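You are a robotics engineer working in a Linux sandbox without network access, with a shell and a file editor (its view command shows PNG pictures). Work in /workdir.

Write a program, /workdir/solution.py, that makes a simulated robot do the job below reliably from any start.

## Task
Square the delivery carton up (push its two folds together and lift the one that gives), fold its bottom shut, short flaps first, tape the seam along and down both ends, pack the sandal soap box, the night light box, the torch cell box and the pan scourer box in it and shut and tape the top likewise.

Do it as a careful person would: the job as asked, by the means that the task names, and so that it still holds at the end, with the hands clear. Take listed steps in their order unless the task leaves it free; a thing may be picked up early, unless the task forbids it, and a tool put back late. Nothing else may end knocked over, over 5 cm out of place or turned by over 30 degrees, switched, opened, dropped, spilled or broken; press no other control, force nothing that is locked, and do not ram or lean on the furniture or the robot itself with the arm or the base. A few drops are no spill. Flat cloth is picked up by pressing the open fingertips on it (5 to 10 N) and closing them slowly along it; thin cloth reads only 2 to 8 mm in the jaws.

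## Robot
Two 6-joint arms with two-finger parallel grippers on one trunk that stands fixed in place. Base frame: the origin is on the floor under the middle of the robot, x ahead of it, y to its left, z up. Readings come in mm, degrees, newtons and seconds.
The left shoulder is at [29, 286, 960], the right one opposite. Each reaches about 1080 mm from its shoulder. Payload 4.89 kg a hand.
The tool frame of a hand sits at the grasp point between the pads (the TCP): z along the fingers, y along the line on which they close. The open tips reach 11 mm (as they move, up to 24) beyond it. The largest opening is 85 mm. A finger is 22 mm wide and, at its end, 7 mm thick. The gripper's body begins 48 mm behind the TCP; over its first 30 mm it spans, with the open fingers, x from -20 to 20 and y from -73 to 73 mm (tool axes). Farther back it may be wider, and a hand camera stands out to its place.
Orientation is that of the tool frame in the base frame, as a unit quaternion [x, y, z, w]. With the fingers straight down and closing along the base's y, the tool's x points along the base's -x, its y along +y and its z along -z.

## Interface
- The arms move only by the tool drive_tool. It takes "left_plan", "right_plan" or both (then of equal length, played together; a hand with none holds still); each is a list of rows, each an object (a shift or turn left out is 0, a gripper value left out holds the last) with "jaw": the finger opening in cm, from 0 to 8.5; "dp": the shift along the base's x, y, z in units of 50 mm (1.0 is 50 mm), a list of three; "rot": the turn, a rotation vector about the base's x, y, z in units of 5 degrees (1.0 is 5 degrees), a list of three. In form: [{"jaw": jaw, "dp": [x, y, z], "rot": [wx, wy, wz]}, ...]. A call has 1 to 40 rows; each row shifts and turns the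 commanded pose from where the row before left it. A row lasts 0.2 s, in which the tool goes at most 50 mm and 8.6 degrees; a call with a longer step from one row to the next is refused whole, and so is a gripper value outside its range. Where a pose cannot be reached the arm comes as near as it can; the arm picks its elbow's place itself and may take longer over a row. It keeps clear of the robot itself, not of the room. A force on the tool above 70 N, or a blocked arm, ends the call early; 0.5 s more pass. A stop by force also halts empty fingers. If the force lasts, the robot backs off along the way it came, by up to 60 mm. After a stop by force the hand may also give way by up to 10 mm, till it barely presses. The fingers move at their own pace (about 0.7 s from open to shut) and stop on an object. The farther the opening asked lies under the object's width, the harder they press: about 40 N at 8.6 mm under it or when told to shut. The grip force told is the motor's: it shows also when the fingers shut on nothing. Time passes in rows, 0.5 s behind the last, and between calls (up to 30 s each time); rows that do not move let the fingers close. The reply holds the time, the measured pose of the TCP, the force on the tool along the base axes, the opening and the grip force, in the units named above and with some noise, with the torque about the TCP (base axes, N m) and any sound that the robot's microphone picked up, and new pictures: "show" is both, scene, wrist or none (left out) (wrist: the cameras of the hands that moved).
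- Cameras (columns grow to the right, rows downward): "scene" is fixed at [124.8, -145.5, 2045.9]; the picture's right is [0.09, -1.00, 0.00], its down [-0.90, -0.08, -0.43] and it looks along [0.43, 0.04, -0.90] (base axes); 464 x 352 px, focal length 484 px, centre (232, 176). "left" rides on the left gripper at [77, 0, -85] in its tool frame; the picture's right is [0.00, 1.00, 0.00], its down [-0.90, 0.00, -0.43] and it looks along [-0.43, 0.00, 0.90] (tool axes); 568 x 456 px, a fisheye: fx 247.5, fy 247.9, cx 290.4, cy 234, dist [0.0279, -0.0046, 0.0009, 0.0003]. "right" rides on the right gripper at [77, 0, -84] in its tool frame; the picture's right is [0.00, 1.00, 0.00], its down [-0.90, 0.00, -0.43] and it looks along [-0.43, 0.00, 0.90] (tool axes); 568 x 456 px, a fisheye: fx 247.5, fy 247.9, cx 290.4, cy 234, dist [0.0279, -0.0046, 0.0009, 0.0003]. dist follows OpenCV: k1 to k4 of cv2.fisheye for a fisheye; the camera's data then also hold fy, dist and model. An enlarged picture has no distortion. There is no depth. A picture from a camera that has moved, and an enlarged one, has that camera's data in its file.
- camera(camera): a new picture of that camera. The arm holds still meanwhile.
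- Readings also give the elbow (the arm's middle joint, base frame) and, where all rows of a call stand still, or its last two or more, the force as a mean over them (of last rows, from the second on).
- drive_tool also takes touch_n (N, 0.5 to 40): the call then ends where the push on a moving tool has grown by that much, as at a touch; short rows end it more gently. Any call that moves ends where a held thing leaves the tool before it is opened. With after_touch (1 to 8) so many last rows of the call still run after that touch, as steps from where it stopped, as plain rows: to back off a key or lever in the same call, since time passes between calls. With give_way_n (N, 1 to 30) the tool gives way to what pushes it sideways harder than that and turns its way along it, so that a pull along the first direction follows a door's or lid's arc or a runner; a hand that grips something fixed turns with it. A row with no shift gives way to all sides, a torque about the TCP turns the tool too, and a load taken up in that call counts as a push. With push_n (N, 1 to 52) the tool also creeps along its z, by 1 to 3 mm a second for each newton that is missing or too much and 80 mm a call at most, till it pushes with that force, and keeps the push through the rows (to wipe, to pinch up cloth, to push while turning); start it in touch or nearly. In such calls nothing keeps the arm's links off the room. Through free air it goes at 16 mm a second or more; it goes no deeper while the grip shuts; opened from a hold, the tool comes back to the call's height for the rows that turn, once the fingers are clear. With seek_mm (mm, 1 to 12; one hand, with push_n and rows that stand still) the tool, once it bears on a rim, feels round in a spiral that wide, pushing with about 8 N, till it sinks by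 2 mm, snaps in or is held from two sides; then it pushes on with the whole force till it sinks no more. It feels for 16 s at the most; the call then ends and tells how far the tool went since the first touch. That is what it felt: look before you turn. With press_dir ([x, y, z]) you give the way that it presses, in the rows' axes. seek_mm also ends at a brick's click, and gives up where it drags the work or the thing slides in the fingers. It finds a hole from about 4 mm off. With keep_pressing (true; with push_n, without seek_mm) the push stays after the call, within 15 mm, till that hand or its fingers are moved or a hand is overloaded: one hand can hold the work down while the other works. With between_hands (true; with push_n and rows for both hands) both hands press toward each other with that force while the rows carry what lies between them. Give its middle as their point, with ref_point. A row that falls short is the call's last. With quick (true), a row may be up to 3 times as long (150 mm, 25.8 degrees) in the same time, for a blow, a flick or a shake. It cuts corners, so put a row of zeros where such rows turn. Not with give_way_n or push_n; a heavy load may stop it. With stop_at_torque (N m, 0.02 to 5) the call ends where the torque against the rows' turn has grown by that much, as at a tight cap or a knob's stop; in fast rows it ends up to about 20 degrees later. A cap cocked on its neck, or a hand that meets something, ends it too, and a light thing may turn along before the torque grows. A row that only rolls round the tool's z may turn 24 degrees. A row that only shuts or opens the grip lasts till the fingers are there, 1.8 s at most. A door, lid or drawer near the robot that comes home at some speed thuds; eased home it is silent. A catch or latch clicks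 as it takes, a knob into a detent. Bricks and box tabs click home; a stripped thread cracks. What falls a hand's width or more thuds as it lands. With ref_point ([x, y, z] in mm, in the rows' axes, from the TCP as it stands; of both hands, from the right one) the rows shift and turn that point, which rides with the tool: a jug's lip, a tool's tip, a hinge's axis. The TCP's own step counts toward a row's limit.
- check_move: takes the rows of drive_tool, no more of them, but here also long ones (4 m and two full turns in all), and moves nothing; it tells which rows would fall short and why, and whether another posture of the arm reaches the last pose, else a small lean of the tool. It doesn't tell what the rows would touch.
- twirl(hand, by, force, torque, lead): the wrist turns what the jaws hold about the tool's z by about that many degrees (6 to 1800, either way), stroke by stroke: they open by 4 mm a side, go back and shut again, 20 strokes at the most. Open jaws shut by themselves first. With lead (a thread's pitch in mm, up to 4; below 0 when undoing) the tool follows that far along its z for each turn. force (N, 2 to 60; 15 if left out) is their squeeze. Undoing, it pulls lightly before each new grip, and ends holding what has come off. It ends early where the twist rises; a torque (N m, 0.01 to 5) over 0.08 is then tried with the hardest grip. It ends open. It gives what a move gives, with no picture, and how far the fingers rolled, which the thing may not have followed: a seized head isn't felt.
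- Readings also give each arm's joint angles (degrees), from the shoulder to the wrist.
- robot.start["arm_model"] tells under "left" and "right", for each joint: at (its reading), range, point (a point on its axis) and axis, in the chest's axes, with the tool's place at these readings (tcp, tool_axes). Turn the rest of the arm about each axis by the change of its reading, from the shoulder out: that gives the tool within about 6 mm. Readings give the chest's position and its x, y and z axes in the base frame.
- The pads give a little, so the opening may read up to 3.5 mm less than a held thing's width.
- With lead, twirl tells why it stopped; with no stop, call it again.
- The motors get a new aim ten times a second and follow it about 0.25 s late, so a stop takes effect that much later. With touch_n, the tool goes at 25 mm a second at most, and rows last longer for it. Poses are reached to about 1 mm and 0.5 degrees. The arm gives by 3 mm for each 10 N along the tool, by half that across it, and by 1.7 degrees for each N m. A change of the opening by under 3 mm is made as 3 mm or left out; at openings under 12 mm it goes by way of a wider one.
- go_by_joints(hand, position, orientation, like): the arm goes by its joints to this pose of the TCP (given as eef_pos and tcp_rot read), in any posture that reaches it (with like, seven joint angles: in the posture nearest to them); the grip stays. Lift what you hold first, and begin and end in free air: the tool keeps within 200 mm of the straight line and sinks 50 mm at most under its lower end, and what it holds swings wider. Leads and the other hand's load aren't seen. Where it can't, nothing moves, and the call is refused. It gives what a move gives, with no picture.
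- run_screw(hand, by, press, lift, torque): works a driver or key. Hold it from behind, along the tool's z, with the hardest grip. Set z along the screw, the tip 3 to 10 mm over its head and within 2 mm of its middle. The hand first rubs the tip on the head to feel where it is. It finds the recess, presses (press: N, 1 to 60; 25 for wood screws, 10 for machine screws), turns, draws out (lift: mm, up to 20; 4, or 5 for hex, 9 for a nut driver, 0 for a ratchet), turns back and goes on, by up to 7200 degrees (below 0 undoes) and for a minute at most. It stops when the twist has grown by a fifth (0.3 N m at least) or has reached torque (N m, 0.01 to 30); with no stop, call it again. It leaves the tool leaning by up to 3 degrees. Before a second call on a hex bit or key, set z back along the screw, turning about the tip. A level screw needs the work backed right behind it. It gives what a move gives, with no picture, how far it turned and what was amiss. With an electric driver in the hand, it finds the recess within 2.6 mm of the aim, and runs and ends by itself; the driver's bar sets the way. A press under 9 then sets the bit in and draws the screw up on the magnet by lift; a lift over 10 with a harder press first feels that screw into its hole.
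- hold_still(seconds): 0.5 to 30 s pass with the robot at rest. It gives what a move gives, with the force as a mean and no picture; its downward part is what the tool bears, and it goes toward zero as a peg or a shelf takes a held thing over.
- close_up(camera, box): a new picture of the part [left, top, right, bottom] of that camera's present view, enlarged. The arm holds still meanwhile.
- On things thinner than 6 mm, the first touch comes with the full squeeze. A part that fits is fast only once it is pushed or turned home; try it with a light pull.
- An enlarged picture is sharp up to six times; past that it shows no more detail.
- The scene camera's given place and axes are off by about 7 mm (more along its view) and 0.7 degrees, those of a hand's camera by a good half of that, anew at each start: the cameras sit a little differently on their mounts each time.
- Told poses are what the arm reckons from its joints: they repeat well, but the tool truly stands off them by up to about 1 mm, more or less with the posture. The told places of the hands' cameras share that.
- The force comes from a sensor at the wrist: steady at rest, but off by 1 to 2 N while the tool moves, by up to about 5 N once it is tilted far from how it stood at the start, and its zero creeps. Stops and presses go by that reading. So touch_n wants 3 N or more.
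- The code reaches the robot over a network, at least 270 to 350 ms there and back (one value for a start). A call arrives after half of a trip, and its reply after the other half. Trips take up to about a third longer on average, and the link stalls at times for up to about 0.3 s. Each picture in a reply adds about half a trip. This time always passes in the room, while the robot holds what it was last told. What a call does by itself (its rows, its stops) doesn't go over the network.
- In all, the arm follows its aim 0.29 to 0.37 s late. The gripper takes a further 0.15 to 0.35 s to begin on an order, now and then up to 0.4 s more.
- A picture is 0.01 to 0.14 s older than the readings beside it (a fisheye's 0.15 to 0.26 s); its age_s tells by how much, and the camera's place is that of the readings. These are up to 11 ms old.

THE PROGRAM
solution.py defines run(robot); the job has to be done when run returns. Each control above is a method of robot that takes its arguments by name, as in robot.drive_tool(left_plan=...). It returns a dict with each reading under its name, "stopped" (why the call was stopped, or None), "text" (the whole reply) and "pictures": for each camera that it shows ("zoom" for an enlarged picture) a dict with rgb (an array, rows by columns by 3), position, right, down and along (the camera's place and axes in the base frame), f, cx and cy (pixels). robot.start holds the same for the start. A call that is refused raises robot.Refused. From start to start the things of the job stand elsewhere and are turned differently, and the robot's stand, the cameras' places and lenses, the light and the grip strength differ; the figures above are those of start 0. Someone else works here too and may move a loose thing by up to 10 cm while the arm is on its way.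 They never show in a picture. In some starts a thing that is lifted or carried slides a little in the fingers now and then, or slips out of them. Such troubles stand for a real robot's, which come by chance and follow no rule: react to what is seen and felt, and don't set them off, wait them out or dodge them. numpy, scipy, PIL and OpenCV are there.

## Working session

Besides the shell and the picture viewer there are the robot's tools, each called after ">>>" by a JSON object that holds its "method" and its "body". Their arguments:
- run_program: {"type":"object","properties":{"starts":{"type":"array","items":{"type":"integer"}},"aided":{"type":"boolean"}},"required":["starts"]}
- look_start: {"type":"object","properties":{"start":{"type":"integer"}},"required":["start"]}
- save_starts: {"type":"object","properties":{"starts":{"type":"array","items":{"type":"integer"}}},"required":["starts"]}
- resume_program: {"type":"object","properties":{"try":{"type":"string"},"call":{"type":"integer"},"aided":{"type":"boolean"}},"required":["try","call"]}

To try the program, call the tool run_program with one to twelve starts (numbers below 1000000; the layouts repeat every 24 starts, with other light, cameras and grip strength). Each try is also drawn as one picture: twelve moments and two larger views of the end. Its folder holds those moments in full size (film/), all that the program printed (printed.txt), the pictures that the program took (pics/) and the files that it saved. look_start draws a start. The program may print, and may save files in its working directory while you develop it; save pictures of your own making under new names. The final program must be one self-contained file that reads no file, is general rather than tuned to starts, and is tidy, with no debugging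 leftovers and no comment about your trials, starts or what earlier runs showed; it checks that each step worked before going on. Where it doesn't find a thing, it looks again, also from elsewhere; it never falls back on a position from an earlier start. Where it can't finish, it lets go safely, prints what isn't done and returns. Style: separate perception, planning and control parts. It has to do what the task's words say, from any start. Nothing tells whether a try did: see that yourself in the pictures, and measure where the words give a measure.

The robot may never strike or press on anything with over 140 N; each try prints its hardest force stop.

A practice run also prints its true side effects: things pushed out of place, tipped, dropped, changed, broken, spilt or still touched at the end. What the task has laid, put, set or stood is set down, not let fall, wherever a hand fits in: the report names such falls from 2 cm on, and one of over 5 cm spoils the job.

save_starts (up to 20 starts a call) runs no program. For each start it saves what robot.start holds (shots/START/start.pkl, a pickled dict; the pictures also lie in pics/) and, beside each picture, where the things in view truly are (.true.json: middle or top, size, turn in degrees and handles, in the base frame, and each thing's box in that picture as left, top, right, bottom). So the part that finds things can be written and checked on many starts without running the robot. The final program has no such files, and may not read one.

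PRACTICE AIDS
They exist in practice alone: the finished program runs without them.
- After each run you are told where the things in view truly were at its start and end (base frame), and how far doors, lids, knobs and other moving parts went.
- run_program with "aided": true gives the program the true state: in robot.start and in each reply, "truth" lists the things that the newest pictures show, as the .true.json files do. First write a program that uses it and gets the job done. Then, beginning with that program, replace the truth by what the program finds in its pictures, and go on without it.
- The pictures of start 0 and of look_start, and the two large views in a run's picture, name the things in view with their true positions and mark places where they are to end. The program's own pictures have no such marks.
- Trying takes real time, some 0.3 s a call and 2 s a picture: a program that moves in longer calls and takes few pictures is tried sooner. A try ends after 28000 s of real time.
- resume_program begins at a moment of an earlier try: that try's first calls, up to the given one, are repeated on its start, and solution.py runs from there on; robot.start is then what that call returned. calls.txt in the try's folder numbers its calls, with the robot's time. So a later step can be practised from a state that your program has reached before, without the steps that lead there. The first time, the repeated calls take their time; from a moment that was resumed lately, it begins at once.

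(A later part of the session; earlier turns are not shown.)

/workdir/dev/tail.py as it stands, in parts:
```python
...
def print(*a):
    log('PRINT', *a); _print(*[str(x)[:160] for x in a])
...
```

>>> {"method": "run_program", "body": {"starts": [28,29,30,31,34,38,39,41,42,43,45,47], "aided": true}}

```text
start 28: the program ran to its end; ended at 996 s after 316 calls; force stops 0; side effects: none; picture: runs/042_start28/film.png
truly, at the start (base frame, mm): delivery carton middle [718.0, -150.0, 742.0], turned -57.0 degrees; sandal soap box middle [787.0, 117.0, 760.0], turned 89.0 degrees; delivery carton inside top [681.0, -174.0, 818.0], turned -57.0 degrees; night light box middle [708.0, 114.0, 762.0], turned 84.0 degrees; torch cell box middle [631.0, 126.0, 758.0], turned 88.0 degrees; pan scourer box middle [553.0, 123.0, 763.0], turned 83.0 degrees; delivery carton back bottom flap middle [726.0, -324.0, 751.0], turned to 0.0 degrees (shut 90.0, open 0.0); delivery carton back wall middle [800.0, -275.0, 751.0], turned to 178.0 degrees (shut 90.0, open 0.0); delivery carton front bottom flap middle [644.0, -198.0, 742.0], turned to 0.0 degrees (shut 90.0, open 0.0); delivery carton left bottom flap middle [628.0, -167.0, 748.0], turned to 0.0 degrees (shut 90.0, open 0.0); delivery carton left wall middle [699.0, -120.0, 748.0], turned to 2.0 degrees (shut 90.0, open 0.0); picking tray middle [670.0, 120.0, 747.0], turned 86.0 degrees; delivery carton back top flap middle [875.0, -227.0, 751.0], turned to 0.0 degrees (shut 90.0, open 0.0); red tape gun middle [870.0, -516.0, 769.0], turned 43.0 degrees; delivery carton front top flap middle [793.0, -101.0, 742.0], turned to 0.0 degrees (shut 90.0, open 0.0); delivery carton left top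 flap middle [770.0, -74.0, 748.0], turned to 0.0 degrees (shut 90.0, open 0.0)
truly, at the end (base frame, mm): delivery carton middle [752.0, -83.0, 792.0], turned -39.0 degrees
truly, parts that move: delivery carton back bottom flap turns from 90 (shut) to 0 (open) degrees: 0 at the start, 0 to 90.5 on the way, 90 at the end; delivery carton back wall turns from 90 (shut) to 0 (open) degrees: 178 at the start, 45 to 178 on the way, 89.6 at the end; delivery carton front bottom flap turns from 90 (shut) to 0 (open) degrees: 0 at the start, 0 to 90.5 on the way, 90 at the end; delivery carton left bottom flap turns from 90 (shut) to 0 (open) degrees: 0 at the start, 0 to 152.5 on the way, 89.7 at the end; delivery carton left wall turns from 90 (shut) to 0 (open) degrees: 2 at the start, 2 to 135 on the way, 90.4 at the end; delivery carton back top flap turns from 90 (shut) to 0 (open) degrees: 0 at the start, -44 to 90.3 on the way, 90.3 at the end; delivery carton front top flap turns from 90 (shut) to 0 (open) degrees: 0 at the start, -37.2 to 90.4 on the way, 90.4 at the end; delivery carton left top flap turns from 90 (shut) to 0 (open) degrees: 0 at the start, 0 to 150.2 on the way, 91.1 at the end
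The carton is packed and taped.

start 29: the program ran to its end; ended at 1025 s after 326 calls; force stops 0; side effects: none; picture: runs/042_start29/film.png
truly, at the start (base frame, mm): delivery carton middle [696.0, -109.0, 742.0], turned -82.0 degrees; sandal soap box middle [626.0, 153.0, 760.0], turned -103.0 degrees; delivery carton inside top [652.0, -115.0, 818.0], turned -82.0 degrees; night light box middle [703.0, 139.0, 762.0], turned -108.0 degrees; torch cell box middle [775.0, 109.0, 758.0], turned -104.0 degrees; pan scourer box middle [853.0, 95.0, 763.0], turned -109.0 degrees; picking tray middle [739.0, 124.0, 747.0], turned -106.0 degrees; delivery carton back bottom flap middle [629.0, -270.0, 751.0], turned to 0.0 degrees (shut 90.0, open 0.0); red tape gun middle [656.0, -486.0, 769.0], turned 16.0 degrees; delivery carton back wall middle [717.0, -258.0, 751.0], turned to 178.0 degrees (shut 90.0, open 0.0); delivery carton back top flap middle [805.0, -245.0, 751.0], turned to 0.0 degrees (shut 90.0, open 0.0); delivery carton left wall middle [692.0, -74.0, 748.0], turned to 2.0 degrees (shut 90.0, open 0.0); delivery carton left bottom flap middle [607.0, -86.0, 748.0], turned to 0.0 degrees (shut 90.0, open 0.0); delivery carton front bottom flap middle [608.0, -121.0, 742.0], turned to 0.0 degrees (shut 90.0, open 0.0); delivery carton left top flap middle [776.0, -63.0, 748.0], turned to 0.0 degrees (shut 90.0, open 0.0); delivery carton front top flap middle [784.0, -97.0, 742.0], turned to 0.0 degrees (shut 90.0, open 0.0)
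truly, at the end (base frame, mm): delivery carton middle [646.0, -142.0, 792.0], turned -29.0 degrees
truly, parts that move: delivery carton back bottom flap turns from 90 (shut) to 0 (open) degrees: 0 at the start, 0 to 90.7 on the way, 90 at the end; delivery carton back wall turns from 90 (shut) to 0 (open) degrees: 178 at the start, 45 to 178 on the way, 89.2 at the end; delivery carton back top flap turns from 90 (shut) to 0 (open) degrees: 0 at the start, -39.4 to 90.3 on the way, 90.3 at the end; delivery carton left wall turns from 90 (shut) to 0 (open) degrees: 2 at the start, 2 to 135 on the way, 90.8 at the end; delivery carton left bottom flap turns from 90 (shut) to 0 (open) degrees: 0 at the start, 0 to 162.5 on the way, 89.7 at the end; delivery carton front bottom flap turns from 90 (shut) to 0 (open) degrees: 0 at the start, 0 to 90.5 on the way, 90 at the end; delivery carton left top flap turns from 90 (shut) to 0 (open) degrees: 0 at the start, 0 to 150.6 on the way, 91.3 at the end; delivery carton front top flap turns from 90 (shut) to 0 (open) degrees: 0 at the start, -42.5 to 90.4 on the way, 90.4 at the end
The carton is packed and taped.

start 30: the program ran to its end; ended at 1002 s after 316 calls; force stops 0; side effects: none; picture: runs/042_start30/film.png
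truly, at the start (base frame, mm): delivery carton middle [544.0, -167.0, 742.0], turned -79.0 degrees; sandal soap box middle [436.0, 57.0, 760.0], turned -56.0 degrees; delivery carton inside top [500.0, -175.0, 818.0], turned -79.0 degrees; night light box middle [499.0, 104.0, 762.0], turned -61.0 degrees; torch cell box middle [570.0, 137.0, 758.0], turned -57.0 degrees; pan scourer box middle [633.0, 184.0, 763.0], turned -62.0 degrees; picking tray middle [534.0, 121.0, 747.0], turned -59.0 degrees; delivery carton back wall middle [572.0, -314.0, 751.0], turned to 178.0 degrees (shut 90.0, open 0.0); delivery carton back bottom flap middle [485.0, -331.0, 751.0], turned to 0.0 degrees (shut 90.0, open 0.0); delivery carton back top flap middle [659.0, -298.0, 751.0], turned to 0.0 degrees (shut 90.0, open 0.0); red tape gun middle [636.0, -568.0, 769.0], turned 16.0 degrees; delivery carton front bottom flap middle [457.0, -184.0, 742.0], turned to 0.0 degrees (shut 90.0, open 0.0); delivery carton front top flap middle [631.0, -150.0, 742.0], turned to 0.0 degrees (shut 90.0, open 0.0); delivery carton left wall middle [537.0, -133.0, 748.0], turned to 2.0 degrees (shut 90.0, open 0.0); delivery carton left top flap middle [621.0, -117.0, 748.0], turned to 0.0 degrees (shut 90.0, open 0.0); delivery carton left bottom flap middle [454.0, -149.0, 748.0], turned to 0.0 degrees (shut 90.0, open 0.0)
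truly, at the end (base frame, mm): delivery carton middle [599.0, -185.0, 792.0], turned -53.0 degrees
truly, parts that move: delivery carton back wall turns from 90 (shut) to 0 (open) degrees: 178 at the start, 45 to 178 on the way, 89.5 at the end; delivery carton back bottom flap turns from 90 (shut) to 0 (open) degrees: 0 at the start, 0 to 90.7 on the way, 90 at the end; delivery carton back top flap turns from 90 (shut) to 0 (open) degrees: 0 at the start, -38.3 to 90.4 on the way, 90.4 at the end; delivery carton front bottom flap turns from 90 (shut) to 0 (open) degrees: 0 at the start, 0 to 90.5 on the way, 90 at the end; delivery carton front top flap turns from 90 (shut) to 0 (open) degrees: 0 at the start, -44.2 to 90.5 on the way, 90.4 at the end; delivery carton left wall turns from 90 (shut) to 0 (open) degrees: 2 at the start, 2 to 135 on the way, 90.5 at the end; delivery carton left top flap turns from 90 (shut) to 0 (open) degrees: 0 at the start, 0 to 152.8 on the way, 92.7 at the end; delivery carton left bottom flap turns from 90 (shut) to 0 (open) degrees: 0 at the start, 0 to 158.8 on the way, 89.7 at the end
The carton is packed and taped.

start 31: the program ran to its end; ended at 1006 s after 319 calls; force stops 0; side effects: none; picture: runs/042_start31/film.png
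truly, at the start (base frame, mm): delivery carton middle [471.0, -167.0, 742.0], turned -70.0 degrees; sandal soap box middle [622.0, 109.0, 760.0], turned 77.0 degrees; delivery carton inside top [429.0, -183.0, 818.0], turned -70.0 degrees; night light box middle [545.0, 122.0, 762.0], turned 72.0 degrees; torch cell box middle [472.0, 152.0, 758.0], turned 76.0 degrees; pan scourer box middle [395.0, 165.0, 763.0], turned 71.0 degrees; delivery carton back top flap middle [606.0, -276.0, 751.0], turned to 0.0 degrees (shut 90.0, open 0.0); delivery carton back wall middle [523.0, -307.0, 751.0], turned to 178.0 degrees (shut 90.0, open 0.0); delivery carton back bottom flap middle [440.0, -339.0, 751.0], turned to 0.0 degrees (shut 90.0, open 0.0); red tape gun middle [486.0, -561.0, 769.0], turned 24.0 degrees; carton leaflet middle [825.0, -210.0, 873.0], turned -98.0 degrees; picking tray middle [509.0, 137.0, 747.0], turned 74.0 degrees; delivery carton front top flap middle [554.0, -136.0, 742.0], turned to 0.0 degrees (shut 90.0, open 0.0); delivery carton left top flap middle [538.0, -104.0, 748.0], turned to 0.0 degrees (shut 90.0, open 0.0); delivery carton left wall middle [458.0, -134.0, 748.0], turned to 2.0 degrees (shut 90.0, open 0.0); delivery carton front bottom flap middle [388.0, -198.0, 742.0], turned to 0.0 degrees (shut 90.0, open 0.0)
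truly, at the end (base frame, mm): delivery carton middle [523.0, -131.0, 792.0], turned -40.0 degrees; red tape gun middle [492.0, -559.0, 769.0], turned 25.0 degrees
truly, parts that move: delivery carton back top flap turns from 90 (shut) to 0 (open) degrees: 0 at the start, -42.5 to 90.4 on the way, 90.2 at the end; delivery carton back wall turns from 90 (shut) to 0 (open) degrees: 178 at the start, 45 to 178 on the way, 89.1 at the end; delivery carton back bottom flap turns from 90 (shut) to 0 (open) degrees: 0 at the start, 0 to 90.7 on the way, 90 at the end; delivery carton front top flap turns from 90 (shut) to 0 (open) degrees: 0 at the start, -39 to 90.5 on the way, 90.4 at the end; delivery carton left top flap turns from 90 (shut) to 0 (open) degrees: 0 at the start, 0 to 151.3 on the way, 91.7 at the end; delivery carton left wall turns from 90 (shut) to 0 (open) degrees: 2 at the start, 2 to 135 on the way, 90.9 at the end; delivery carton front bottom flap turns from 90 (shut) to 0 (open) degrees: 0 at the start, 0 to 90.6 on the way, 90 at the end; delivery carton left bottom flap turns from 90 (shut) to 0 (open) degrees: 0 at the start, 0 to 143.9 on the way, 89.7 at the end
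The carton is packed and taped.

start 34: the program ran to its end; ended at 1255 s after 398 calls; force stops 0; side effects: none; picture: runs/042_start34/film.png
truly, at the start (base frame, mm): delivery carton middle [386.0, -193.0, 742.0], turned -105.0 degrees; sandal soap box middle [502.0, 272.0, 760.0], turned 160.0 degrees; delivery carton inside top [343.0, -182.0, 818.0], turned -105.0 degrees; night light box middle [479.0, 197.0, 762.0], turned 155.0 degrees; torch cell box middle [441.0, 129.0, 758.0], turned 159.0 degrees; pan scourer box middle [417.0, 54.0, 763.0], turned 154.0 degrees; carton leaflet middle [730.0, -215.0, 873.0], turned -85.0 degrees; picking tray middle [460.0, 163.0, 747.0], turned 157.0 degrees; delivery carton front top flap middle [472.0, -215.0, 742.0], turned to 0.0 degrees (shut 90.0, open 0.0); delivery carton left top flap middle [477.0, -180.0, 748.0], turned to 0.0 degrees (shut 90.0, open 0.0); delivery carton back top flap middle [434.0, -360.0, 751.0], turned to 0.0 degrees (shut 90.0, open 0.0); delivery carton left wall middle [395.0, -159.0, 748.0], turned to 2.0 degrees (shut 90.0, open 0.0); delivery carton back wall middle [348.0, -338.0, 751.0], turned to 178.0 degrees (shut 90.0, open 0.0); red tape gun middle [432.0, -570.0, 769.0], turned -6.0 degrees; delivery carton left bottom flap middle [313.0, -138.0, 748.0], turned to 0.0 degrees (shut 90.0, open 0.0)
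truly, at the end (base frame, mm): delivery carton middle [478.0, -74.0, 792.0], turned -29.0 degrees; red tape gun middle [432.0, -570.0, 769.0], turned -5.0 degrees
truly, parts that move: delivery carton front top flap turns from 90 (shut) to 0 (open) degrees: 0 at the start, -44.4 to 90.5 on the way, 90.4 at the end; delivery carton left top flap turns from 90 (shut) to 0 (open) degrees: 0 at the start, 0 to 151.5 on the way, 91.7 at the end; delivery carton back top flap turns from 90 (shut) to 0 (open) degrees: 0 at the start, -36.5 to 90.4 on the way, 90.3 at the end; delivery carton left wall turns from 90 (shut) to 0 (open) degrees: 2 at the start, 2 to 135 on the way, 91.1 at the end; delivery carton back wall turns from 90 (shut) to 0 (open) degrees: 178 at the start, 45 to 178 on the way, 88.9 at the end; delivery carton left bottom flap turns from 90 (shut) to 0 (open) degrees: 0 at the start, 0 to 154.2 on the way, 89.7 at the end; delivery carton front bottom flap turns from 90 (shut) to 0 (open) degrees: 0 at the start, 0 to 90.4 on the way, 90 at the end; delivery carton back bottom flap turns from 90 (shut) to 0 (open) degrees: 0 at the start, 0 to 90.5 on the way, 90 at the end
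Could not tape the top: the roller does not meet the carton where it should
The carton is packed and taped.

start 38: the program ran to its end; ended at 989 s after 314 calls; force stops 0; side effects: none; picture: runs/042_start38/film.png
truly, at the start (base frame, mm): delivery carton middle [624.0, -208.0, 742.0], turned -65.0 degrees; sandal soap box middle [756.0, 229.0, 760.0], turned 139.0 degrees; delivery carton inside top [583.0, -227.0, 818.0], turned -65.0 degrees; night light box middle [708.0, 167.0, 762.0], turned 134.0 degrees; torch cell box middle [648.0, 116.0, 758.0], turned 138.0 degrees; pan scourer box middle [600.0, 54.0, 763.0], turned 133.0 degrees; delivery carton back bottom flap middle [608.0, -382.0, 751.0], turned to 0.0 degrees (shut 90.0, open 0.0); picking tray middle [678.0, 142.0, 747.0], turned 136.0 degrees; delivery carton back wall middle [688.0, -344.0, 751.0], turned to 178.0 degrees (shut 90.0, open 0.0); delivery carton front bottom flap middle [544.0, -246.0, 742.0], turned to 0.0 degrees (shut 90.0, open 0.0); delivery carton left bottom flap middle [532.0, -213.0, 748.0], turned to 0.0 degrees (shut 90.0, open 0.0); delivery carton back top flap middle [768.0, -305.0, 751.0], turned to 0.0 degrees (shut 90.0, open 0.0); delivery carton left wall middle [609.0, -176.0, 748.0], turned to 2.0 degrees (shut 90.0, open 0.0); red tape gun middle [632.0, -628.0, 769.0], turned 11.0 degrees; delivery carton front top flap middle [704.0, -170.0, 742.0], turned to 0.0 degrees (shut 90.0, open 0.0); delivery carton left top flap middle [685.0, -140.0, 748.0], turned to 0.0 degrees (shut 90.0, open 0.0)
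truly, at the end (base frame, mm): delivery carton middle [712.0, -165.0, 792.0], turned -53.0 degrees
truly, parts that move: delivery carton back bottom flap turns from 90 (shut) to 0 (open) degrees: 0 at the start, 0 to 90.5 on the way, 90 at the end; delivery carton back wall turns from 90 (shut) to 0 (open) degrees: 178 at the start, 45 to 178 on the way, 89.1 at the end; delivery carton front bottom flap turns from 90 (shut) to 0 (open) degrees: 0 at the start, 0 to 90.4 on the way, 90 at the end; delivery carton left bottom flap turns from 90 (shut) to 0 (open) degrees: 0 at the start, 0 to 151.1 on the way, 89.7 at the end; delivery carton back top flap turns from 90 (shut) to 0 (open) degrees: 0 at the start, -38 to 90.4 on the way, 90.3 at the end; delivery carton left wall turns from 90 (shut) to 0 (open) degrees: 2 at the start, 2 to 135 on the way, 90.9 at the end; delivery carton front top flap turns from 90 (shut) to 0 (open) degrees: 0 at the start, -42.9 to 90.4 on the way, 90.4 at the end; delivery carton left top flap turns from 90 (shut) to 0 (open) degrees: 0 at the start, 0 to 151.8 on the way, 91.9 at the end
The carton is packed and taped.

start 39: the program ran to its end; ended at 1033 s after 334 calls; force stops 0; side effects: none; picture: runs/042_start39/film.png
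truly, at the start (base frame, mm): delivery carton middle [431.0, -146.0, 742.0], turned -93.0 degrees; sandal soap box middle [414.0, 113.0, 760.0], turned -70.0 degrees; delivery carton inside top [387.0, -144.0, 818.0], turned -93.0 degrees; night light box middle [486.0, 143.0, 762.0], turned -75.0 degrees; torch cell box middle [563.0, 158.0, 758.0], turned -71.0 degrees; pan scourer box middle [636.0, 188.0, 763.0], turned -76.0 degrees; picking tray middle [525.0, 151.0, 747.0], turned -73.0 degrees; delivery carton back top flap middle [513.0, -300.0, 751.0], turned to 0.0 degrees (shut 90.0, open 0.0); delivery carton back wall middle [424.0, -295.0, 751.0], turned to 178.0 degrees (shut 90.0, open 0.0); delivery carton front top flap middle [520.0, -150.0, 742.0], turned to 0.0 degrees (shut 90.0, open 0.0); delivery carton left top flap middle [518.0, -115.0, 748.0], turned to 0.0 degrees (shut 90.0, open 0.0); delivery carton back bottom flap middle [336.0, -291.0, 751.0], turned to 0.0 degrees (shut 90.0, open 0.0); carton leaflet middle [767.0, -260.0, 873.0], turned -100.0 degrees; delivery carton left wall middle [433.0, -111.0, 748.0], turned to 2.0 degrees (shut 90.0, open 0.0); red tape gun middle [438.0, -504.0, 769.0], turned 10.0 degrees; delivery carton front bottom flap middle [343.0, -141.0, 742.0], turned to 0.0 degrees (shut 90.0, open 0.0)
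truly, at the end (base frame, mm): delivery carton middle [538.0, -99.0, 792.0], turned -39.0 degrees; red tape gun middle [438.0, -505.0, 769.0], turned 10.0 degrees
truly, parts that move: delivery carton back top flap turns from 90 (shut) to 0 (open) degrees: 0 at the start, -44.1 to 90.3 on the way, 90.3 at the end; delivery carton back wall turns from 90 (shut) to 0 (open) degrees: 178 at the start, 45 to 178 on the way, 89 at the end; delivery carton front top flap turns from 90 (shut) to 0 (open) degrees: 0 at the start, -38.5 to 90.4 on the way, 90.4 at the end; delivery carton left top flap turns from 90 (shut) to 0 (open) degrees: 0 at the start, 0 to 151.5 on the way, 91.8 at the end; delivery carton back bottom flap turns from 90 (shut) to 0 (open) degrees: 0 at the start, 0 to 90.5 on the way, 90 at the end; delivery carton left wall turns from 90 (shut) to 0 (open) degrees: 2 at the start, 2 to 135 on the way, 91 at the end; delivery carton front bottom flap turns from 90 (shut) to 0 (open) degrees: 0 at the start, 0 to 90.5 on the way, 90 at the end; delivery carton left bottom flap turns from 90 (shut) to 0 (open) degrees: 0 at the start, 0 to 150.1 on the way, 89.7 at the end
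The carton is packed and taped.

start 41: the program ran to its end; ended at 1074 s after 340 calls; force stops 0; side effects: none; picture: runs/042_start41/film.png
truly, at the start (base frame, mm): delivery carton middle [410.0, -218.0, 742.0], turned -97.0 degrees; sandal soap box middle [411.0, 32.0, 760.0], turned -51.0 degrees; delivery carton inside top [366.0, -212.0, 818.0], turned -97.0 degrees; night light box middle [470.0, 84.0, 762.0], turned -56.0 degrees; torch cell box middle [538.0, 123.0, 758.0], turned -52.0 degrees; pan scourer box middle [597.0, 175.0, 763.0], turned -57.0 degrees; carton leaflet middle [786.0, -281.0, 873.0], turned -91.0 degrees; picking tray middle [504.0, 104.0, 747.0], turned -54.0 degrees; delivery carton back top flap middle [479.0, -378.0, 751.0], turned to 0.0 degrees (shut 90.0, open 0.0); red tape gun middle [464.0, -641.0, 769.0], turned -16.0 degrees; delivery carton back wall middle [391.0, -367.0, 751.0], turned to 178.0 degrees (shut 90.0, open 0.0); delivery carton front top flap middle [499.0, -230.0, 742.0], turned to 0.0 degrees (shut 90.0, open 0.0); delivery carton left top flap middle [499.0, -194.0, 748.0], turned to 0.0 degrees (shut 90.0, open 0.0); delivery carton left wall middle [415.0, -183.0, 748.0], turned to 2.0 degrees (shut 90.0, open 0.0); delivery carton back bottom flap middle [303.0, -355.0, 751.0], turned to 0.0 degrees (shut 90.0, open 0.0); delivery carton left bottom flap middle [331.0, -172.0, 748.0], turned to 0.0 degrees (shut 90.0, open 0.0)
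truly, at the end (base frame, mm): delivery carton middle [541.0, -145.0, 792.0], turned -39.0 degrees; red tape gun middle [465.0, -641.0, 769.0], turned -15.0 degrees
truly, parts that move: delivery carton back top flap turns from 90 (shut) to 0 (open) degrees: 0 at the start, -43.4 to 90.3 on the way, 90.3 at the end; delivery carton back wall turns from 90 (shut) to 0 (open) degrees: 178 at the start, 45 to 178 on the way, 89.3 at the end; delivery carton front top flap turns from 90 (shut) to 0 (open) degrees: 0 at the start, -38.7 to 90.5 on the way, 90.5 at the end; delivery carton left top flap turns from 90 (shut) to 0 (open) degrees: 0 at the start, 0 to 153.2 on the way, 92.8 at the end; delivery carton left wall turns from 90 (shut) to 0 (open) degrees: 2 at the start, 2 to 135 on the way, 90.7 at the end; delivery carton back bottom flap turns from 90 (shut) to 0 (open) degrees: 0 at the start, 0 to 90.7 on the way, 90 at the end; delivery carton left bottom flap turns from 90 (shut) to 0 (open) degrees: 0 at the start, 0 to 159.7 on the way, 89.7 at the end; delivery carton front bottom flap turns from 90 (shut) to 0 (open) degrees: 0 at the start, 0 to 90.5 on the way, 90 at the end
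The carton is packed and taped.

start 42: the program ran to its end; ended at 1040 s after 320 calls; force stops 0; side effects: none; picture: runs/042_start42/film.png
truly, at the start (base frame, mm): delivery carton middle [718.0, -165.0, 742.0], turned -54.0 degrees; sandal soap box middle [830.0, 127.0, 760.0], turned 88.0 degrees; delivery carton inside top [682.0, -191.0, 818.0], turned -54.0 degrees; night light box middle [751.0, 126.0, 762.0], turned 83.0 degrees; torch cell box middle [674.0, 140.0, 758.0], turned 87.0 degrees; pan scourer box middle [596.0, 139.0, 763.0], turned 82.0 degrees; picking tray middle [713.0, 133.0, 747.0], turned 85.0 degrees; delivery carton left bottom flap middle [629.0, -187.0, 748.0], turned to 0.0 degrees (shut 90.0, open 0.0); delivery carton front bottom flap middle [646.0, -217.0, 742.0], turned to 0.0 degrees (shut 90.0, open 0.0); delivery carton back bottom flap middle [735.0, -338.0, 751.0], turned to 0.0 degrees (shut 90.0, open 0.0); delivery carton left wall middle [697.0, -136.0, 748.0], turned to 2.0 degrees (shut 90.0, open 0.0); delivery carton back wall middle [807.0, -285.0, 751.0], turned to 178.0 degrees (shut 90.0, open 0.0); delivery carton left top flap middle [765.0, -86.0, 748.0], turned to 0.0 degrees (shut 90.0, open 0.0); delivery carton front top flap middle [789.0, -112.0, 742.0], turned to 0.0 degrees (shut 90.0, open 0.0)
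truly, at the end (base frame, mm): delivery carton middle [727.0, -81.0, 792.0], turned -40.0 degrees
truly, parts that move: delivery carton left bottom flap turns from 90 (shut) to 0 (open) degrees: 0 at the start, 0 to 148.5 on the way, 89.7 at the end; delivery carton front bottom flap turns from 90 (shut) to 0 (open) degrees: 0 at the start, 0 to 90.5 on the way, 90 at the end; delivery carton back bottom flap turns from 90 (shut) to 0 (open) degrees: 0 at the start, 0 to 90.5 on the way, 90 at the end; delivery carton left wall turns from 90 (shut) to 0 (open) degrees: 2 at the start, 2 to 135 on the way, 90.4 at the end; delivery carton back wall turns from 90 (shut) to 0 (open) degrees: 178 at the start, 45 to 178 on the way, 89.5 at the end; delivery carton left top flap turns from 90 (shut) to 0 (open) degrees: 0 at the start, 0 to 150.9 on the way, 91.5 at the end; delivery carton front top flap turns from 90 (shut) to 0 (open) degrees: 0 at the start, -38.3 to 90.4 on the way, 90.4 at the end; delivery carton back top flap turns from 90 (shut) to 0 (open) degrees: 0 at the start, -42.6 to 90.3 on the way, 90.3 at the end
Could not pack the pan scourer box: the fingers met something by the pan scourer box
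The carton is packed and taped.

start 43: the program ran to its end; ended at 561 s after 174 calls; force stops 0; side effects: none; picture: runs/042_start43/film.png
truly, at the start (base frame, mm): delivery carton middle [785.0, -168.0, 742.0], turned -64.0 degrees; sandal soap box middle [590.0, -35.0, 760.0], turned 15.0 degrees; delivery carton inside top [745.0, -188.0, 818.0], turned -64.0 degrees; night light box middle [566.0, 39.0, 762.0], turned 10.0 degrees; torch cell box middle [558.0, 117.0, 758.0], turned 14.0 degrees; pan scourer box middle [534.0, 192.0, 763.0], turned 9.0 degrees; picking tray middle [562.0, 78.0, 747.0], turned 12.0 degrees; delivery carton back bottom flap middle [771.0, -342.0, 751.0], turned to 0.0 degrees (shut 90.0, open 0.0); delivery carton front bottom flap middle [705.0, -207.0, 742.0], turned to 0.0 degrees (shut 90.0, open 0.0); delivery carton left bottom flap middle [693.0, -174.0, 748.0], turned to 0.0 degrees (shut 90.0, open 0.0); delivery carton back wall middle [851.0, -303.0, 751.0], turned to 178.0 degrees (shut 90.0, open 0.0); delivery carton left wall middle [770.0, -137.0, 748.0], turned to 2.0 degrees (shut 90.0, open 0.0); delivery carton back top flap middle [931.0, -264.0, 751.0], turned to 0.0 degrees (shut 90.0, open 0.0); delivery carton front top flap middle [865.0, -129.0, 742.0], turned to 0.0 degrees (shut 90.0, open 0.0); delivery carton left top flap middle [846.0, -99.0, 748.0], turned to 0.0 degrees (shut 90.0, open 0.0)
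truly, at the end (base frame, mm): delivery carton middle [687.0, -230.0, 866.0], turned -38.0 degrees; sandal soap box middle [590.0, -35.0, 760.0], turned 15.0 degrees; delivery carton inside top [734.0, -170.0, 911.0], turned -38.0 degrees; night light box middle [566.0, 39.0, 762.0], turned 10.0 degrees; torch cell box middle [558.0, 117.0, 758.0], turned 14.0 degrees; pan scourer box middle [534.0, 192.0, 763.0], turned 9.0 degrees
truly, parts that move: delivery carton back bottom flap turns from 90 (shut) to 0 (open) degrees: 0 at the start, 0 to 90.5 on the way, 90.5 at the end; delivery carton front bottom flap turns from 90 (shut) to 0 (open) degrees: 0 at the start, 0 to 90.3 on the way, 90.3 at the end; delivery carton left bottom flap turns from 90 (shut) to 0 (open) degrees: 0 at the start, 0 to 148.7 on the way, 92.6 at the end; delivery carton back wall turns from 90 (shut) to 0 (open) degrees: 178 at the start, 45 to 178 on the way, 90.8 at the end; delivery carton left wall turns from 90 (shut) to 0 (open) degrees: 2 at the start, 2 to 135 on the way, 89.2 at the end; delivery carton back top flap turns from 90 (shut) to 0 (open) degrees: 0 at the start, 0 to 1 on the way, 1 at the end; delivery carton front top flap turns from 90 (shut) to 0 (open) degrees: 0 at the start, 0 to 0.6 on the way, 0.3 at the end; delivery carton left top flap turns from 90 (shut) to 0 (open) degrees: 0 at the start, 0 to 0 on the way, -0 at the end
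Could not tape the bottom: what the right hand held has slipped out
Could not tape the bottom: the tape gun is not to be seen
Could not tape the bottom: the tape gun is not to be seen
Not done: tape the bottom; lay the carton on its side; set the carton on its bottom; open the top; pack the torch cell box; pack the night light box; pack the sandal soap

start 45: the program ran to its end; ended at 1061 s after 338 calls; force stops 0; side effects: none; picture: runs/042_start45/film.png
truly, at the start (base frame, mm): delivery carton middle [679.0, -191.0, 742.0], turned -128.0 degrees; sandal soap box middle [731.0, -13.0, 760.0], turned -26.0 degrees; delivery carton inside top [644.0, -164.0, 818.0], turned -128.0 degrees; night light box middle [762.0, 59.0, 762.0], turned -31.0 degrees; torch cell box middle [807.0, 123.0, 758.0], turned -27.0 degrees; pan scourer box middle [839.0, 195.0, 763.0], turned -32.0 degrees; delivery carton back wall middle [588.0, -309.0, 751.0], turned to 178.0 degrees (shut 90.0, open 0.0); delivery carton back bottom flap middle [517.0, -255.0, 751.0], turned to 0.0 degrees (shut 90.0, open 0.0); delivery carton right bottom flap middle [499.0, -285.0, 744.0], turned to -0.0 degrees (shut 90.0, open 0.0); delivery carton back top flap middle [658.0, -364.0, 751.0], turned to 0.0 degrees (shut 90.0, open 0.0); delivery carton front bottom flap middle [609.0, -136.0, 742.0], turned to 0.0 degrees (shut 90.0, open 0.0); picking tray middle [785.0, 91.0, 747.0], turned -29.0 degrees; delivery carton left bottom flap middle [634.0, -111.0, 748.0], turned to 0.0 degrees (shut 90.0, open 0.0); delivery carton left wall middle [701.0, -163.0, 748.0], turned to 2.0 degrees (shut 90.0, open 0.0); delivery carton front top flap middle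 [750.0, -245.0, 742.0], turned to 0.0 degrees (shut 90.0, open 0.0); delivery carton left top flap middle [768.0, -215.0, 748.0], turned to 0.0 degrees (shut 90.0, open 0.0)
truly, at the end (base frame, mm): delivery carton middle [670.0, -155.0, 792.0], turned -50.0 degrees; red tape gun middle [494.0, -582.0, 769.0], turned 4.0 degrees
truly, parts that move: delivery carton back wall turns from 90 (shut) to 0 (open) degrees: 178 at the start, 45 to 178 on the way, 89.2 at the end; delivery carton back bottom flap turns from 90 (shut) to 0 (open) degrees: 0 at the start, 0 to 90.7 on the way, 90 at the end; delivery carton right bottom flap turns from 90 (shut) to 0 (open) degrees: -0 at the start, -0 to 144.5 on the way, 89.7 at the end; delivery carton back top flap turns from 90 (shut) to 0 (open) degrees: 0 at the start, -40.9 to 90.4 on the way, 90.3 at the end; delivery carton front bottom flap turns from 90 (shut) to 0 (open) degrees: 0 at the start, 0 to 90.5 on the way, 90 at the end; delivery carton left bottom flap turns from 90 (shut) to 0 (open) degrees: 0 at the start, 0 to 160.5 on the way, 89.7 at the end; delivery carton left wall turns from 90 (shut) to 0 (open) degrees: 2 at the start, 2 to 135 on the way, 90.8 at the end; delivery carton front top flap turns from 90 (shut) to 0 (open) degrees: 0 at the start, -41.7 to 90.4 on the way, 90.4 at the end
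The carton is packed and taped.

start 47: the program ran to its end; ended at 1041 s after 327 calls; force stops 0; side effects: none; picture: runs/042_start47/film.png
truly, at the start (base frame, mm): delivery carton middle [596.0, -126.0, 742.0], turned -112.0 degrees; sandal soap box middle [809.0, 107.0, 760.0], turned 91.0 degrees; delivery carton inside top [554.0, -109.0, 818.0], turned -112.0 degrees; night light box middle [731.0, 101.0, 762.0], turned 86.0 degrees; torch cell box middle [653.0, 111.0, 758.0], turned 90.0 degrees; pan scourer box middle [575.0, 105.0, 763.0], turned 85.0 degrees; picking tray middle [692.0, 106.0, 747.0], turned 88.0 degrees; delivery carton back top flap middle [623.0, -298.0, 751.0], turned to 0.0 degrees (shut 90.0, open 0.0); carton leaflet middle [891.0, -335.0, 873.0], turned -108.0 degrees; delivery carton front top flap middle [678.0, -159.0, 742.0], turned to 0.0 degrees (shut 90.0, open 0.0); delivery carton back wall middle [541.0, -265.0, 751.0], turned to 178.0 degrees (shut 90.0, open 0.0); delivery carton left top flap middle [688.0, -125.0, 748.0], turned to 0.0 degrees (shut 90.0, open 0.0); delivery carton left bottom flap middle [530.0, -62.0, 748.0], turned to 0.0 degrees (shut 90.0, open 0.0); delivery carton left wall middle [609.0, -93.0, 748.0], turned to 2.0 degrees (shut 90.0, open 0.0); delivery carton back bottom flap middle [458.0, -232.0, 751.0], turned to 0.0 degrees (shut 90.0, open 0.0); delivery carton front bottom flap middle [513.0, -93.0, 742.0], turned to 0.0 degrees (shut 90.0, open 0.0)
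truly, at the end (base frame, mm): delivery carton middle [651.0, -115.0, 792.0], turned -49.0 degrees; red tape gun middle [517.0, -616.0, 769.0], turned 3.0 degrees
truly, parts that move: delivery carton back top flap turns from 90 (shut) to 0 (open) degrees: 0 at the start, -44.6 to 90.4 on the way, 90.3 at the end; delivery carton front top flap turns from 90 (shut) to 0 (open) degrees: 0 at the start, -36.3 to 90.4 on the way, 90.4 at the end; delivery carton back wall turns from 90 (shut) to 0 (open) degrees: 178 at the start, 45 to 178 on the way, 90.2 at the end; delivery carton left top flap turns from 90 (shut) to 0 (open) degrees: 0 at the start, 0 to 151.5 on the way, 91.9 at the end; delivery carton left bottom flap turns from 90 (shut) to 0 (open) degrees: 0 at the start, 0 to 152.9 on the way, 89.7 at the end; delivery carton left wall turns from 90 (shut) to 0 (open) degrees: 2 at the start, 2 to 135 on the way, 89.8 at the end; delivery carton back bottom flap turns from 90 (shut) to 0 (open) degrees: 0 at the start, 0 to 90.5 on the way, 90 at the end; delivery carton front bottom flap turns from 90 (shut) to 0 (open) degrees: 0 at the start, 0 to 90.4 on the way, 90 at the end
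The carton is packed and taped.
```

```bash
cd /workdir && cp solution.py tmp/sol042.py; sed -n '/^== 5/,$p' runs/042_start43/log.txt | cut -c1-230 | tail -75
```

```text
  120 t404 travel:1622 r33 L[ 788.7 -128.2 1014.3] F[0.2 0.3 0. ] w20/0 R[ 561.6  -21.9 1072.3] F[1.4 0.7 4.3] w22/43 
  121 t407 lay_tape:2046 r10 L[ 788.8 -129.1  944.1] F[ 0.3 -0.1 -0.4] w20/0 
  122 t408 lay_tape:2047 r4 L[ 789.2 -129.1  943.7] F[ 0.2 -0.2  7.1] w20/0 
  123 t410 lay_tape:2047 r4 L[ 789.1 -128.8  943.7] F[-0.2  0.  13.8] w20/0 
  124 t412 lay_tape:2047 r4 L[ 789.2 -128.6  943.5] F[-0.8  0.3 20.6] w20/0 
  125 t413 lay_tape:2047 r3 L[ 789.2 -128.6  943.5] F[-1.   0.7 22.2] w20/1 
  126 t420 new:2213 r28 R[ 542.8   -5.8 1056.9] F[-5.9  7.3 -3.4] w22/43 heard: rip, rip 
      roller at [-113.7    0.   164.7] lean 52 want 8.5 felt 9.5 offset [-5.1  0.  -1.1]
  127 t422 new:2213 r8 R[ 542.1   -5.6 1041.7] F[-4.5  6.7 -3.2] w22/43 heard: rip 
      roller at [-113.7    0.   148.7] lean 52 want 8.5 felt 8.0 offset [-5.1  0.  -1.1]
  128 t425 new:2213 r8 R[ 542.4   -5.8 1026.2] F[-5.3  6.7 -3.4] w22/43 heard: rip 
      roller at [-113.7    0.   133.7] lean 52 want 8.5 felt 8.6 offset [-5.1  0.  -1.1]
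  129 t428 new:2213 r10 R[ 563.7  -23.8 1045.8] F[-6.8  7.6 -3.5] w22/43 heard: snap 
      roller at [-113.7    0.   133.7] lean 42 want 8.5 felt 10.5 offset [-5.1  0.  -1.1]
  130 t430 lay_tape:2054 r7 R[ 548.    -9.9 1045.5] F[ 1.9  1.  -4.8] w22/43 
  131 t434 lay_tape:2055 r12 R[ 557.7  -18.4 1166.3] F[ 2.   0.7 -4.7] w22/43 
  132 t437 lay_tape:2056 r7 L[ 789.7 -128.9 1023.5] F[ 0.4  0.  -0.6] w20/0 
  133 t446 travel:1622 r40 L[ 430.7  329.1 1179.2] F[-0.2  0.2 -0.6] w20/0 R[ 747.6  -42.7 1155. ] F[ 1.5  0.5 -4.1] w22/43 
  134 t449 travel:1622 r31 L[ 430.7  329.1 1179.2] F[-0.4  0.4 -0.7] w20/0 R[ 919.3 -154.5 1065. ] F[ 1.4  0.7 -0.3] w0/34 heard: thud stopped in row 12 (right hand): the held thing left the tool; the comm
PRINT Could not tape the bottom: what the right hand held has slipped out
  135 t451 back_off:1715 r4 R[ 919.1 -154.5 1085.3] F[ 1.3  0.6 -0.6] w0/34 
  136 t455 back_off:1715 r5 R[ 918.2 -154.9 1125. ] F[ 1.7  1.  -0.7] w0/35 
  137 t458 back_off:1715 r6 R[ 918.1 -154.8 1184.7] F[ 1.5  0.5 -0.7] w0/34 
== 5 tape the bottom (call 137, t 458)
  138 t462 travel:1622 r14 L[ 429.2  330.1 1180.5] F[-0.8  0.2 -0.9] w20/0 R[1042.1 -444.8  857.9] F[ 1.9  0.7 -0.2] w50/0 
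  139 cam right
    locate tape gun [ 991.1 -328.1   98.6] share 0.11 moved 215.1 spread [2.3 2.9 1.6] TRUE [ 944. -219.  761.  133.]
    confirm None [1030.2 -458.5   47.2] []
  140 t465 travel:1622 r5 L[ 429.9  330.2 1180.3] F[ 0.   0.7 -0.9] w85/0 R[ 963.6 -512.8  923.2] F[1.8 0.2 0.5] w85/0 
  141 cam right
    locate tape gun [ 983.  -348.    95.9] share 0.10 moved 195.1 spread [3.8 2.9 2.2] TRUE [ 944. -219.  761.  133.]
  142 t468 travel:1622 r6 L[ 430.2  330.1 1179.4] F[-0.6  1.1 -0.8] w85/0 R[ 863.3 -458.7 1005.6] F[ 1.3  0.6 -0.7] w85/0 
  143 cam right
    locate tape gun [ 988.6 -322.8  103.1] share 0.11 moved 227.9 spread [2.  2.1 1.4] TRUE [ 944. -219.  761.  133.]
  144 t475 travel:1622 r26 L[ 559.3  119.9 1149.9] F[-0.5  0.2 -0.6] w85/0 R[ 559.6 -440.5 1150.3] F[0.8 0.  0.3] w85/0 
  145 cam left
  146 cam right
  147 t480 travel:1622 r14 L[ 580.6   -0.5 1090.5] F[0.1 0.9 0. ] w85/0 R[ 580.1 -339.8 1089.8] F[0.5 0.  0.7] w85/0 
  148 cam left
  149 cam right
  150 t487 travel:1622 r26 L[ 580.3   -0.6 1090.7] F[ 0.5  0.3 -0.9] w85/0 R[ 580.3 -359.1 1089.9] F[ 0.   0.3 -0.1] w85/0 
  151 cam left
  152 cam right
    discover tape gun False [1030.2 -458.5   47.2] TRUE [ 944. -219.  761.  133.]
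PRINT Could not tape the bottom: the tape gun is not to be seen
  153 t494 back_off:1715 r4 L[ 580.3   -0.4 1110.3] F[ 0.5  0.5 -0.8] w85/0 R[ 580.2 -359.3 1109.2] F[-0.2 -0.1 -0.3] w85/0 
  154 t497 back_off:1715 r5 L[ 580.2   -0.8 1150.2] F[-0.1  0.7 -0.6] w85/0 R[ 579.9 -359.  1149.6] F[0.1 0.4 0. ] w85/0 
  155 t501 back_off:1715 r6 R[ 579.7 -358.9 1209.8] F[ 0.4  0.6 -0.2] w85/0 
== 5 tape the bottom (call 155, t 501)
  156 t519 travel:1622 r22 L[ 429.9  330.5 1179.5] F[ 0.2  0.1 -0.9] w85/0 R[1043.2 -444.   857.1] F[ 1.9  0.5 -0.3] w50/0 
  157 cam right
    locate tape gun [ 990.5 -327.7   98.1] share 0.12 moved 215.0 spread [2.3 2.8 1.7] TRUE [ 944. -219.  761.  133.]
    confirm None [1030.2 -458.5   47.2] []
  158 t522 travel:1622 r5 L[ 430.1  330.1 1180.7] F[-0.3 -0.1 -0.6] w85/0 R[ 963.3 -513.5  923.7] F[ 1.8  0.5 -0.2] w85/0 
  159 cam right
    locate tape gun [ 982.6 -348.4   95.8] share 0.10 moved 194.7 spread [3.9 2.9 2.2] TRUE [ 944. -219.  761.  133.]
  160 t524 travel:1622 r6 L[ 429.9  330.  1179.6] F[ 0.3 -0.3 -0.8] w85/0 R[ 863.4 -459.2 1005.6] F[ 1.3  0.5 -0.1] w85/0 
  161 cam right
    locate tape gun [ 979.8 -350.1   93.8] share 0.10 moved 191.3 spread [4.1 2.1 2.1] TRUE [ 944. -219.  761.  133.]
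  162 t532 travel:1622 r26 L[ 559.7  120.  1150.2] F[ 0.3  0.3 -0.8] w85/0 R[ 560.  -439.8 1149.9] F[0.3 0.3 0. ] w85/0 
  163 cam left
  164 cam right
  165 t536 travel:1622 r14 L[ 580.2   -0.3 1089.8] F[-0.2  0.4 -1.1] w85/0 R[ 580.9 -339.8 1089.9] F[0.1 0.1 0.5] w85/0 
  166 cam left
  167 cam right
  168 t544 travel:1622 r26 L[ 580.1   -0.4 1089.9] F[-0.1 -0.2 -1.3] w85/0 R[ 580.5 -359.3 1090.1] F[0.  0.1 0.1] w85/0 
  169 cam left
  170 cam right
    discover tape gun False [1030.2 -458.5   47.2] TRUE [ 944. -219.  761.  133.]
PRINT Could not tape the bottom: the tape gun is not to be seen
  171 t550 back_off:1715 r4 L[ 579.8   -0.2 1109.5] F[ 0.4  0.  -0.5] w85/0 R[ 580.2 -359.  1109.8] F[ 0.4 -0.2 -0.1] w85/0 
  172 t553 back_off:1715 r5 L[ 579.9   -0.4 1149.2] F[-0.3  0.6 -1.5] w85/0 R[ 580.  -359.1 1150.3] F[ 0.1 -0.1  0.1] w85/0 
  173 t557 back_off:1715 r6 L[ 579.6   -0.1 1209.5] F[-0.1  0.3 -1.2] w85/0 
  174 t561 travel:1622 r14 L[ 429.8  330.1 1179.7] F[-0.3  0.1 -1.1] w85/0 R[ 429.7 -559.7 1179.6] F[0.4 0.2 0.4] w85/0 
PRINT Not done: tape the bottom; lay the carton on its side; set the carton on its bottom; open the top; pack the torch cell box; pack the night light box; pack the sandal soap box; pack the pan scourer box; fold the top shut; tap
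```

View /workdir/runs/042_start43/film.png

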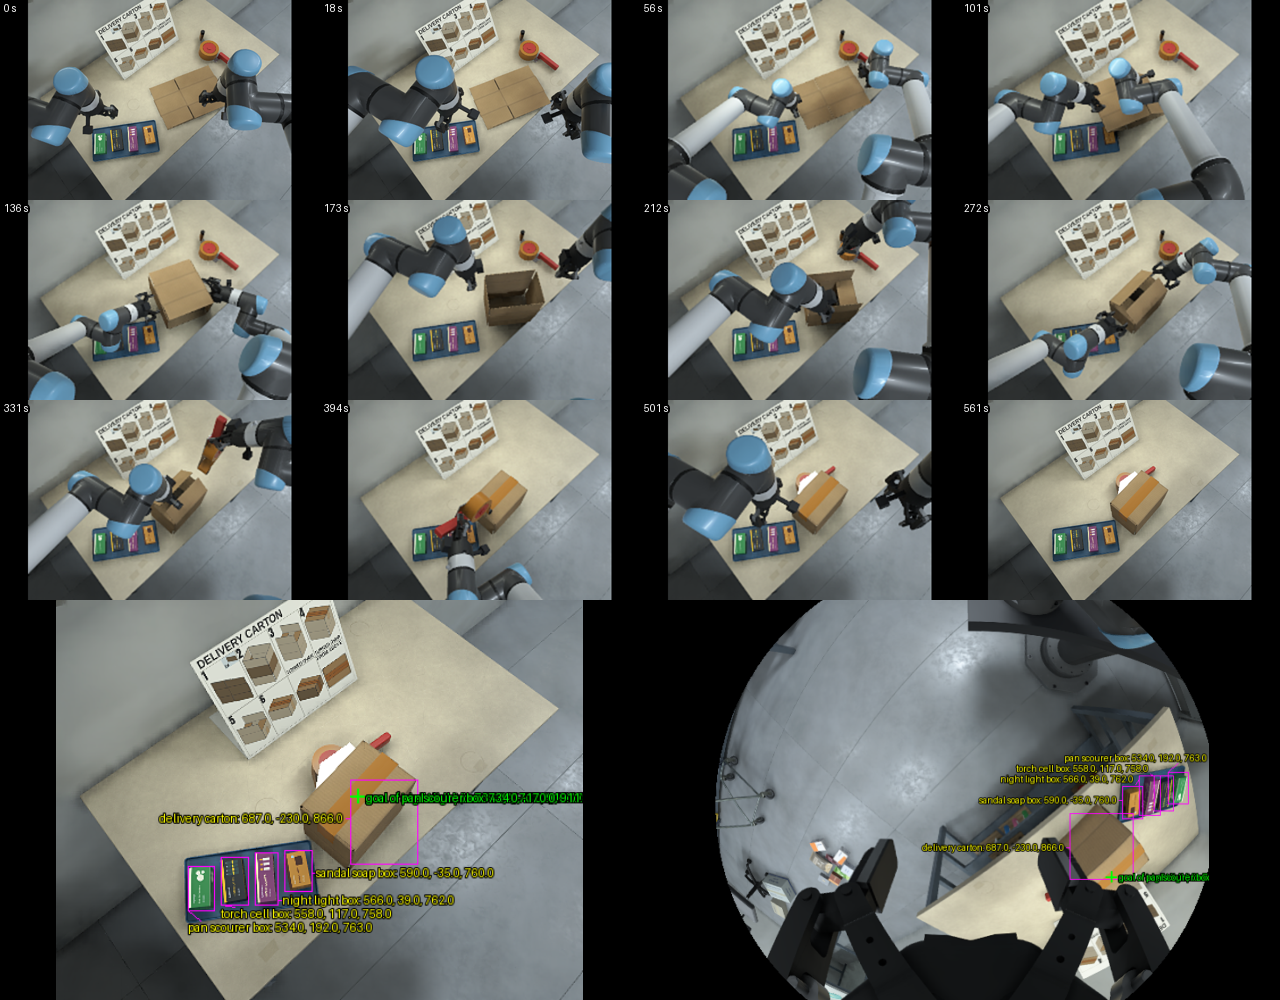

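```bash
cd /workdir && grep -l "slipped" runs/*/log.txt runs/*/printed.txt 2>/dev/null; grep -h "held thing left" runs/0{3,4}*/log.txt | awk '{print $3}' | cut -d: -f1 | sort | uniq -c; grep -c thud runs/0{39,42}*/log.txt | grep -v ":0"; grep -A3 "^--- 134" runs/042_start43/texts.txt | cut -c1-400; echo; grep -h "in hand" runs/042*/log.txt | awk '{$1=$1};1' | python3 -c "
import sys,re
for l in sys.stdin:
    n=[float(x) for x in re.findall(r'-?\d+\.\d*',l)]
    if not n or max(map(abs,n))>4: print(l.strip())
"
```

```text
runs/038_start27/log.txt
runs/039_start29/log.txt
runs/042_start43/log.txt
runs/038_start27/printed.txt
runs/039_start29/printed.txt
runs/042_start43/printed.txt
      1 back_off
    105 carry
     58 lay_tape
      1 make_room
      1 pack
      1 pick_gun
     11 square_up
      1 travel
runs/042_start43/log.txt:1
--- 134 ['stopped', 'text', 'time_s', 'chest position', 'chest axes', 'heard', 'stopped in row 12 (right hand)', 'truth', 'pictures']
time_s: 448.9
left_eef_pos: [430.7, 329.1, 1179.2]
left_tcp_rot: [0.002, 1.0, -0.002, 0.0]

in hand torch cell box (array([-1.4, -0.3, 4.3]), array([-0. , -4.2, 0. ]))
in hand gun (array([-5.7, -0. , -1.9]), array([ 0.1, -3.3, -0. ]))
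in hand night light box (array([-5.1, -0.8, 2. ]), array([ -0.1, -11.1, -0.2]))
in hand pan scourer box (array([0.1, 0.2, 5.2]), array([ 0.1, -0.8, -0. ]))
in hand night light box (array([-1.1, 0.6, -5.3]), array([ 0. , -0.3, 0.1]))
in hand gun (array([-1.6, 0. , -7.6]), array([ 0. , 3.5, -0.3]))
in hand torch cell box (array([-1.1, -0.7, 4.9]), array([-0.1, -4.2, 0.1]))
in hand night light box (array([-1.1, 0.1, 5.6]), array([ 0. , -2.8, -0.1]))
in hand sandal soap box (array([-0. , 0.3, 9. ]), array([ 0.1, 0.9, -0.2]))
in hand torch cell box (array([-1.9, -0.8, 5.6]), array([-0.1, -4.2, 0.2]))
in hand night light box (array([-0.7, -0.1, -4.9]), array([-0. , -1.9, 0. ]))
in hand gun (array([-4.1, 0.2, -3.1]), array([-0., -1., 0.]))
```

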